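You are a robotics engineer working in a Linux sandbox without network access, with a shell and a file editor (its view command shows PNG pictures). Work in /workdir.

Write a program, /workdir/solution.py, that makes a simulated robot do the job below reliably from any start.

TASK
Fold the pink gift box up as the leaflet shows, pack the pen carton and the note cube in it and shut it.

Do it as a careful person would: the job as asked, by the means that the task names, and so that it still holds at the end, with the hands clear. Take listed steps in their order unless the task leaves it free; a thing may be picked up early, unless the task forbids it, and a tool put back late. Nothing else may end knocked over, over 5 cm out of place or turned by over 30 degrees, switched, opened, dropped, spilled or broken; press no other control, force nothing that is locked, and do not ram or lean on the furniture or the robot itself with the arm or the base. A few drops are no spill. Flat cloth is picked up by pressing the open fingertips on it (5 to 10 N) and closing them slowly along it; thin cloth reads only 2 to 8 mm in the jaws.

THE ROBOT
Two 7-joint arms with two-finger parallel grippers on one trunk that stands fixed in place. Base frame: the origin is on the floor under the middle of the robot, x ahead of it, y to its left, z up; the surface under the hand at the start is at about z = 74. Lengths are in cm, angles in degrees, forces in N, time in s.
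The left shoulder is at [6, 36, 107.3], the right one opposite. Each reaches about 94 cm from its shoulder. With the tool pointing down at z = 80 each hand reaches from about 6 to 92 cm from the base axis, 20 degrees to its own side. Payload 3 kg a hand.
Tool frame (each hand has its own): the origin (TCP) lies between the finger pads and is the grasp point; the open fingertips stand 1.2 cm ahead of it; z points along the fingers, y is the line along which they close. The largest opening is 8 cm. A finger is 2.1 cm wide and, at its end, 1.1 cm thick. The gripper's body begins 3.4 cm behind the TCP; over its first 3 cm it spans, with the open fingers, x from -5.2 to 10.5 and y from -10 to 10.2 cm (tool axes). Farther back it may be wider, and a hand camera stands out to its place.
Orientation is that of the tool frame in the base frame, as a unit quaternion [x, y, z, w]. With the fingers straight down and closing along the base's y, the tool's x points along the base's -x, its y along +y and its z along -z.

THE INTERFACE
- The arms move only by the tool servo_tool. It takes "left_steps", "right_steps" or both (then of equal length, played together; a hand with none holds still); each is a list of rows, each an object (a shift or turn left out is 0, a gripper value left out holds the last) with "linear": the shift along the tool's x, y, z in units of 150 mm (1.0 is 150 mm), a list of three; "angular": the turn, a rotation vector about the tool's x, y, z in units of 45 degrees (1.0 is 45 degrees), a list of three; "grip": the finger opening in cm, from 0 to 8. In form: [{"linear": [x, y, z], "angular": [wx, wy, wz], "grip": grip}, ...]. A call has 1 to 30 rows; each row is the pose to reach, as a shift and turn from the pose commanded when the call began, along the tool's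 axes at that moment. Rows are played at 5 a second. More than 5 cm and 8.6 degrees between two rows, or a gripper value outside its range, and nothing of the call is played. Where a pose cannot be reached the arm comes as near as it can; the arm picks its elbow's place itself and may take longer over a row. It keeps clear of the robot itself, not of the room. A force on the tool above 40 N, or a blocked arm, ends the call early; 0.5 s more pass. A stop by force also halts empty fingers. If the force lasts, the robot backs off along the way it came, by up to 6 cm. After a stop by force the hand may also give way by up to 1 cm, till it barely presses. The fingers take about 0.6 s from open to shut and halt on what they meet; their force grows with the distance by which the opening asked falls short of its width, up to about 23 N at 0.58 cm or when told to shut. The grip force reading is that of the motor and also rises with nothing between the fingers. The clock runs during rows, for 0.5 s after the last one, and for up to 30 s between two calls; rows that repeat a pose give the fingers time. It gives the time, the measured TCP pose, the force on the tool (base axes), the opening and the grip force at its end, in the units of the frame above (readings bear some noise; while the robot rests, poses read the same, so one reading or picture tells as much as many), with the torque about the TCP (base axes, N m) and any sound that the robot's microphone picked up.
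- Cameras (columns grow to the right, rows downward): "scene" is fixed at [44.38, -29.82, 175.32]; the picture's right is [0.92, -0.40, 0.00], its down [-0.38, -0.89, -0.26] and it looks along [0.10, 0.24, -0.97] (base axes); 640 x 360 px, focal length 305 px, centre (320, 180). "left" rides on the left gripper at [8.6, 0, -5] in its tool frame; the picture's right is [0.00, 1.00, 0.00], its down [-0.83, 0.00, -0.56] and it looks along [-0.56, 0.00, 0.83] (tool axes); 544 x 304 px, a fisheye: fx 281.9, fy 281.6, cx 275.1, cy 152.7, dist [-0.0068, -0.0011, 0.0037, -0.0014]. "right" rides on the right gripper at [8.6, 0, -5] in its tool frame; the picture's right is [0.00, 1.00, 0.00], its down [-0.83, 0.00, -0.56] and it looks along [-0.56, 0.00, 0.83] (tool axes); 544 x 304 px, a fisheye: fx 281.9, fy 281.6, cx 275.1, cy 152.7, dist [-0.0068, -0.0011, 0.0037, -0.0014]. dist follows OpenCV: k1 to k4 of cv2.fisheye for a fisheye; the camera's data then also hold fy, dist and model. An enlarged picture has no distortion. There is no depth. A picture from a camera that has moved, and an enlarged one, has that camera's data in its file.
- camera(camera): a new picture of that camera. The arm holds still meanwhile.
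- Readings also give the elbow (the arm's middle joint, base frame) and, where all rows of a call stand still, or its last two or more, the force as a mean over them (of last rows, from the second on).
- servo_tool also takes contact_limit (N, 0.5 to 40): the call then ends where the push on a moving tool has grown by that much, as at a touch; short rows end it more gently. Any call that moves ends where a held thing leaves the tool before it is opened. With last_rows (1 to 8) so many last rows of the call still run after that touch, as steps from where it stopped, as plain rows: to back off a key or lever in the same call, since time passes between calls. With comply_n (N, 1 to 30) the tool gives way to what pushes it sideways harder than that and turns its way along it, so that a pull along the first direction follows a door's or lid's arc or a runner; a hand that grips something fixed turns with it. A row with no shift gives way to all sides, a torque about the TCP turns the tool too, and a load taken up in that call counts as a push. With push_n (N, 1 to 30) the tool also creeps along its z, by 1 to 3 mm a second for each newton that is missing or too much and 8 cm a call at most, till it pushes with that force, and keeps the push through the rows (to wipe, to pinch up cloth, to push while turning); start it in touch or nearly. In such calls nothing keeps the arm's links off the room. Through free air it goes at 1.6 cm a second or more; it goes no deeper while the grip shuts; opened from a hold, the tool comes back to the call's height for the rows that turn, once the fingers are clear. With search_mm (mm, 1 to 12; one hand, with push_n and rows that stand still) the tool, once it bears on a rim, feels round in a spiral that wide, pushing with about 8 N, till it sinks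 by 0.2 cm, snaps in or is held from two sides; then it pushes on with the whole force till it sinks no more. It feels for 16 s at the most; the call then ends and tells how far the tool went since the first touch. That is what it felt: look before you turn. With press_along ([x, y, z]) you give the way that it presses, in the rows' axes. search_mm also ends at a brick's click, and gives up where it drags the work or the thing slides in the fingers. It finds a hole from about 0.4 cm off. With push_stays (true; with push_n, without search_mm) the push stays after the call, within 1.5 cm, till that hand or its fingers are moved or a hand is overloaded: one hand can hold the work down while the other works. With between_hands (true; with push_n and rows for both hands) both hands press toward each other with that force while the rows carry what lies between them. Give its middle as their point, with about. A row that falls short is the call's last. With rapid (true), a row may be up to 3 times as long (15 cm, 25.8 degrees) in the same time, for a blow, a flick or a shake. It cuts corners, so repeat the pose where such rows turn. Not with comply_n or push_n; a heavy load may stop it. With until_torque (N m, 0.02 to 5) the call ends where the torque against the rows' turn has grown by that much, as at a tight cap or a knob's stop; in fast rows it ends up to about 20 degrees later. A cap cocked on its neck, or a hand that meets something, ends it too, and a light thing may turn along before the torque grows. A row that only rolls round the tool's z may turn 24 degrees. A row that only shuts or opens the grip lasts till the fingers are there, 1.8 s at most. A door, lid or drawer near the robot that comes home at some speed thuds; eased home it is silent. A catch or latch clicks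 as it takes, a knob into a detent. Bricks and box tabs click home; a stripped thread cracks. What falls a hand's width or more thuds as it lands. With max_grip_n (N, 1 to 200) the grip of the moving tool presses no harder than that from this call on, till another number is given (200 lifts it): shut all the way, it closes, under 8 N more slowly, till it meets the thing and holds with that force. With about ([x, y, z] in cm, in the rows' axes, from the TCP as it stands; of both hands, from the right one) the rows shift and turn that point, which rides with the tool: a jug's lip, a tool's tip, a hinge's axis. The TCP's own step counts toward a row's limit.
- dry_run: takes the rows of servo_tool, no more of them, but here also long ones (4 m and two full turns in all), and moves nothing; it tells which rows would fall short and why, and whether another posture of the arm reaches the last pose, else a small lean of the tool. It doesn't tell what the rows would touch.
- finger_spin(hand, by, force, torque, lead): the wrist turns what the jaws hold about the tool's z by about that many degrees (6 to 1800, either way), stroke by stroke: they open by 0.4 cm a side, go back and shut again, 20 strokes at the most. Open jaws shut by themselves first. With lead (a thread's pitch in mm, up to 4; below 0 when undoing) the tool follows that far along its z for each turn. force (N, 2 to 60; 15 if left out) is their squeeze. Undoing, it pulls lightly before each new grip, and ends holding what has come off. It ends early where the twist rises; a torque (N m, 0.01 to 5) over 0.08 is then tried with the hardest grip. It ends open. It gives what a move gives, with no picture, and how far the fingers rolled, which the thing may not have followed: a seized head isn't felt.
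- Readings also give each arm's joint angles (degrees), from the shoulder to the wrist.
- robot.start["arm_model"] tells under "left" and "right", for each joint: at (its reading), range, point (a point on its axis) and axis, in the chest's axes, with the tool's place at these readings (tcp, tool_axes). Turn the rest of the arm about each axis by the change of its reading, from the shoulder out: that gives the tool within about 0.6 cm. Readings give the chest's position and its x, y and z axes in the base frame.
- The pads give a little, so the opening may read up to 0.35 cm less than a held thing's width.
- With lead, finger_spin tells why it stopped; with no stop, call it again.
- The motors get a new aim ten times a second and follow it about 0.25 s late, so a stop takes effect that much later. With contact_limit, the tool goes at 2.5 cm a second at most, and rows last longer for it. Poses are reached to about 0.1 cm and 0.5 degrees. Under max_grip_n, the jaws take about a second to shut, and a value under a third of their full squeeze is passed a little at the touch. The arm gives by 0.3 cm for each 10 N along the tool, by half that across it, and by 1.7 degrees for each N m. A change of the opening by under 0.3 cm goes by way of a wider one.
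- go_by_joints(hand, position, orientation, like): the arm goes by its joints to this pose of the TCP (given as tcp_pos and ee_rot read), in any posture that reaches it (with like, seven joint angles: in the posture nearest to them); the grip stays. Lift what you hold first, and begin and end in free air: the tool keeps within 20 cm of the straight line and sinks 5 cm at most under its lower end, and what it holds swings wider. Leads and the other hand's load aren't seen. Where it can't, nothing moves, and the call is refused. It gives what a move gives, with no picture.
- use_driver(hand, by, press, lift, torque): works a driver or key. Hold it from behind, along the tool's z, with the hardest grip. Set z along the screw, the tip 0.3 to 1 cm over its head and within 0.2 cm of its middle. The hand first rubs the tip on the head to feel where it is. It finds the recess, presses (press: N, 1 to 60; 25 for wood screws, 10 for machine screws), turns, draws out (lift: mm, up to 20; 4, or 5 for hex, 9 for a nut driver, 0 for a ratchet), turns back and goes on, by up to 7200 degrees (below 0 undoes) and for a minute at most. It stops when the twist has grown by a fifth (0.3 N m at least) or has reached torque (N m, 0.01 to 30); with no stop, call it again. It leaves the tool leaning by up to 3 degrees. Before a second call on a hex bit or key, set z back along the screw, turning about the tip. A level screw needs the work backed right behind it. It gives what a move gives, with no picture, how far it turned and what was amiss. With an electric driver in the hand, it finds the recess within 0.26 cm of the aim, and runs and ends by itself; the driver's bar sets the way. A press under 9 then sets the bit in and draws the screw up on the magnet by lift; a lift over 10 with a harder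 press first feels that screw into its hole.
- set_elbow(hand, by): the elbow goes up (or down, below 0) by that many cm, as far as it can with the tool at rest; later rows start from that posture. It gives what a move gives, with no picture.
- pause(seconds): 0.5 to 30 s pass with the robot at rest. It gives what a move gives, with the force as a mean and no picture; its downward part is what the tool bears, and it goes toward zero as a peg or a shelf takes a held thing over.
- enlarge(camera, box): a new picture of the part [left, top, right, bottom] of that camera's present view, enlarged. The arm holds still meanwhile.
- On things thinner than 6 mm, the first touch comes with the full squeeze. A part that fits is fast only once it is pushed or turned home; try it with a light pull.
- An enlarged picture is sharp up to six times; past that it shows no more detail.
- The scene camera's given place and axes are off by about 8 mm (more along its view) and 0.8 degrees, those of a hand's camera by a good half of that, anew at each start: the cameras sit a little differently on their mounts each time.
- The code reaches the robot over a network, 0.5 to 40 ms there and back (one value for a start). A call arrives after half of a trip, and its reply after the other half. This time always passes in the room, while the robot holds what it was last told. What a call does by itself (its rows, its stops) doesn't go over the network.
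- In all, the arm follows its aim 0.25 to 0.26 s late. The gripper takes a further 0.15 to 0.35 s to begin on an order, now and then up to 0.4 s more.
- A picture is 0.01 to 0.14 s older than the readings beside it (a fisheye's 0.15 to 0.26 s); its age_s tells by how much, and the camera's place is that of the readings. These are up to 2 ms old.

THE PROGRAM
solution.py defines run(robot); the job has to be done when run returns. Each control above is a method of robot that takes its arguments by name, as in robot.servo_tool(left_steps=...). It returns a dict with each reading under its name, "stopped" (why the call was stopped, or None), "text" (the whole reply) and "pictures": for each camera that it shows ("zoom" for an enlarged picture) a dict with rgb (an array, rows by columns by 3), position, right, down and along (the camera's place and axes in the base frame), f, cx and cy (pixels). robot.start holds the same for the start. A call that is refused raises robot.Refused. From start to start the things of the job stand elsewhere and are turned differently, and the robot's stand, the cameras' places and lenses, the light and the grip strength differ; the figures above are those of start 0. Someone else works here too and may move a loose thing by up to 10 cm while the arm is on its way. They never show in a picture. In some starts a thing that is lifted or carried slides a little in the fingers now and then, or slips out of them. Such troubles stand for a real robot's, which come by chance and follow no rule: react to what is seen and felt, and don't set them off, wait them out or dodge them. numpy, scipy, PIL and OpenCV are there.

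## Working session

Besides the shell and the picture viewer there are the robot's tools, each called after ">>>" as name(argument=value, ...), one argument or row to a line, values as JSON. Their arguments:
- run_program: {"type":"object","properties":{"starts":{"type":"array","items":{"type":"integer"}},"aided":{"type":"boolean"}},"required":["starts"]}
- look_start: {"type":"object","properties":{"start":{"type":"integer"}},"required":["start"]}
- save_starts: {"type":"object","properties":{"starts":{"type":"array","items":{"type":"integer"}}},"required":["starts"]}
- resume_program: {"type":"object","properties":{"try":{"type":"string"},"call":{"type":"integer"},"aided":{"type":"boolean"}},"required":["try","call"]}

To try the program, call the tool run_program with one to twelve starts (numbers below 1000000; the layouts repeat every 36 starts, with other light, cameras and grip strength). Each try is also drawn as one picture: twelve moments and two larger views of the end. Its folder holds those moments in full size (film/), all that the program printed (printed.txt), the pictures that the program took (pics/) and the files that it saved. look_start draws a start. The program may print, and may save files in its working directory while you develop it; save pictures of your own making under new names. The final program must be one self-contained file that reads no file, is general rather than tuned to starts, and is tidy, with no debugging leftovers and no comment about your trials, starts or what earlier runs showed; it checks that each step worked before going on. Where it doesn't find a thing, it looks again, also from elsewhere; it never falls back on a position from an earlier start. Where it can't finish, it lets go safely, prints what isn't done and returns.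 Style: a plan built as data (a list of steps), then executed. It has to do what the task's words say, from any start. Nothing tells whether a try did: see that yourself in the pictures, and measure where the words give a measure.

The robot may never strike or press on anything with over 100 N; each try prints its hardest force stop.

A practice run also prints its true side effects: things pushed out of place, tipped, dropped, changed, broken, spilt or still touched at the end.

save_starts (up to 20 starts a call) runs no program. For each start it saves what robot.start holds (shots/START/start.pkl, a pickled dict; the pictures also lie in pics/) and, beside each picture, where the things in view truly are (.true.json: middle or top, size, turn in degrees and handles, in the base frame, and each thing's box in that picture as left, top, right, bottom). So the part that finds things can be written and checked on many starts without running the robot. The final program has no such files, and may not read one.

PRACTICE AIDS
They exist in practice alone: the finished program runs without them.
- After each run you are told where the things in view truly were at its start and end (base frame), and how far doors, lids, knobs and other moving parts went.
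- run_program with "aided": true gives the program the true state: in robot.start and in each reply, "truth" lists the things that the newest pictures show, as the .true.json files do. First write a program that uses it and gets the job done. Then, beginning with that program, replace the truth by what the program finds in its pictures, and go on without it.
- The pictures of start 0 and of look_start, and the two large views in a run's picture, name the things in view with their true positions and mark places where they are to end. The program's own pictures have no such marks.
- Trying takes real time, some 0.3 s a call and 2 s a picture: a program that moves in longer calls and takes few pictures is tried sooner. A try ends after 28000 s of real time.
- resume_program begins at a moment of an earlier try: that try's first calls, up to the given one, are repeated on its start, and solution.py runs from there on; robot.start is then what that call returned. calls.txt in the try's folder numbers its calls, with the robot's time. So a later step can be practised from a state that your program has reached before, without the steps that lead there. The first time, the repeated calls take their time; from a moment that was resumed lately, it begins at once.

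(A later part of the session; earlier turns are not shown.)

View /tmp/ends.png

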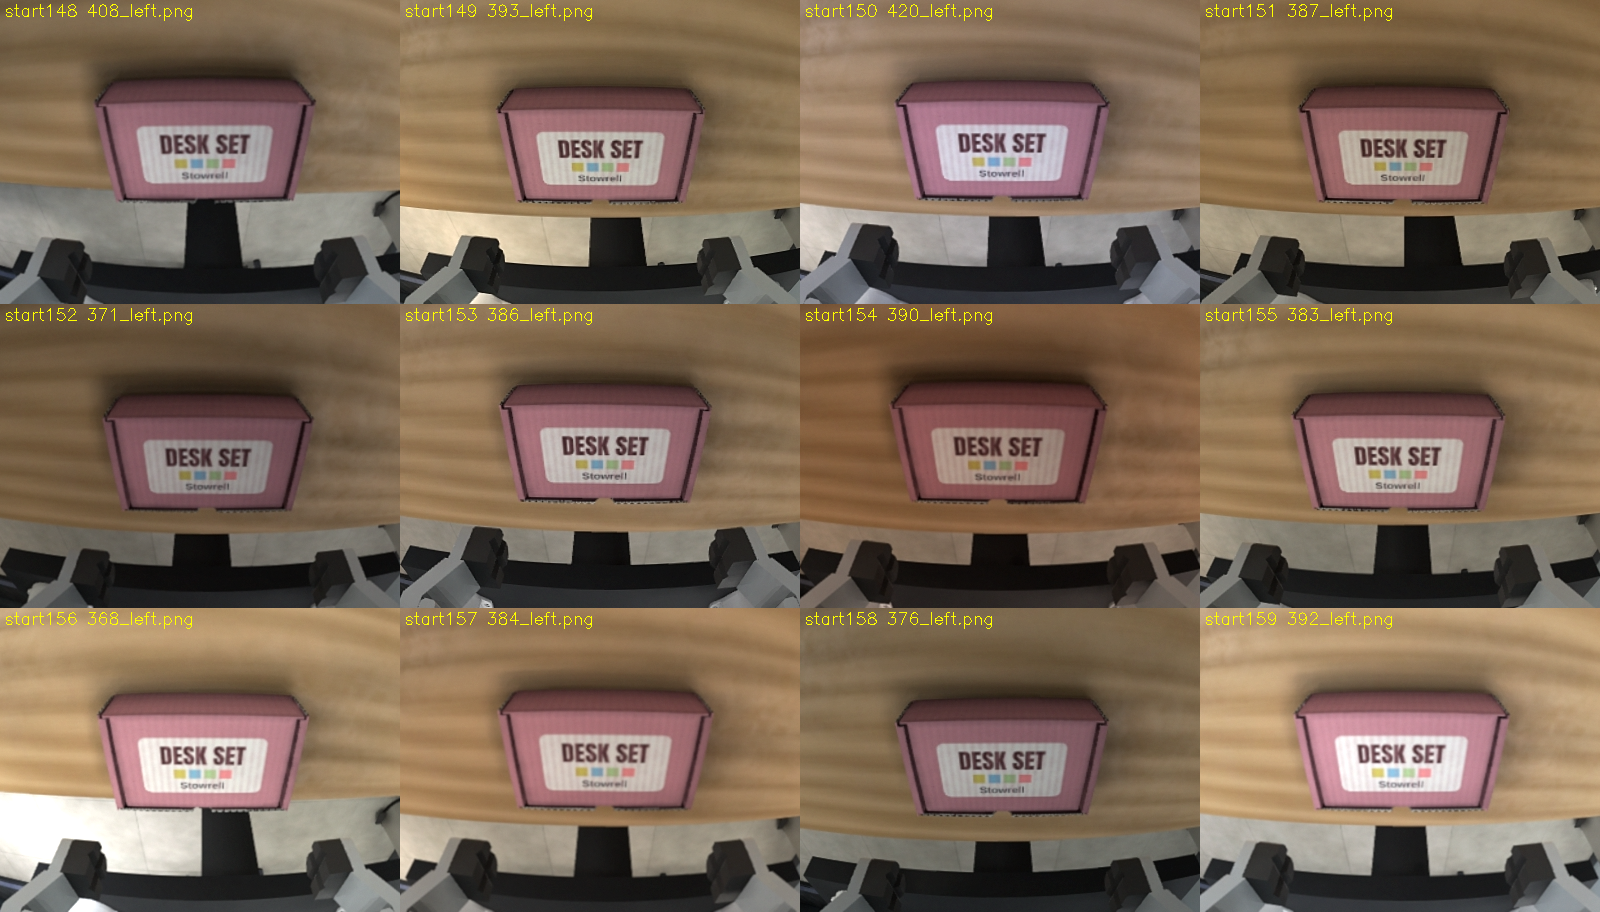

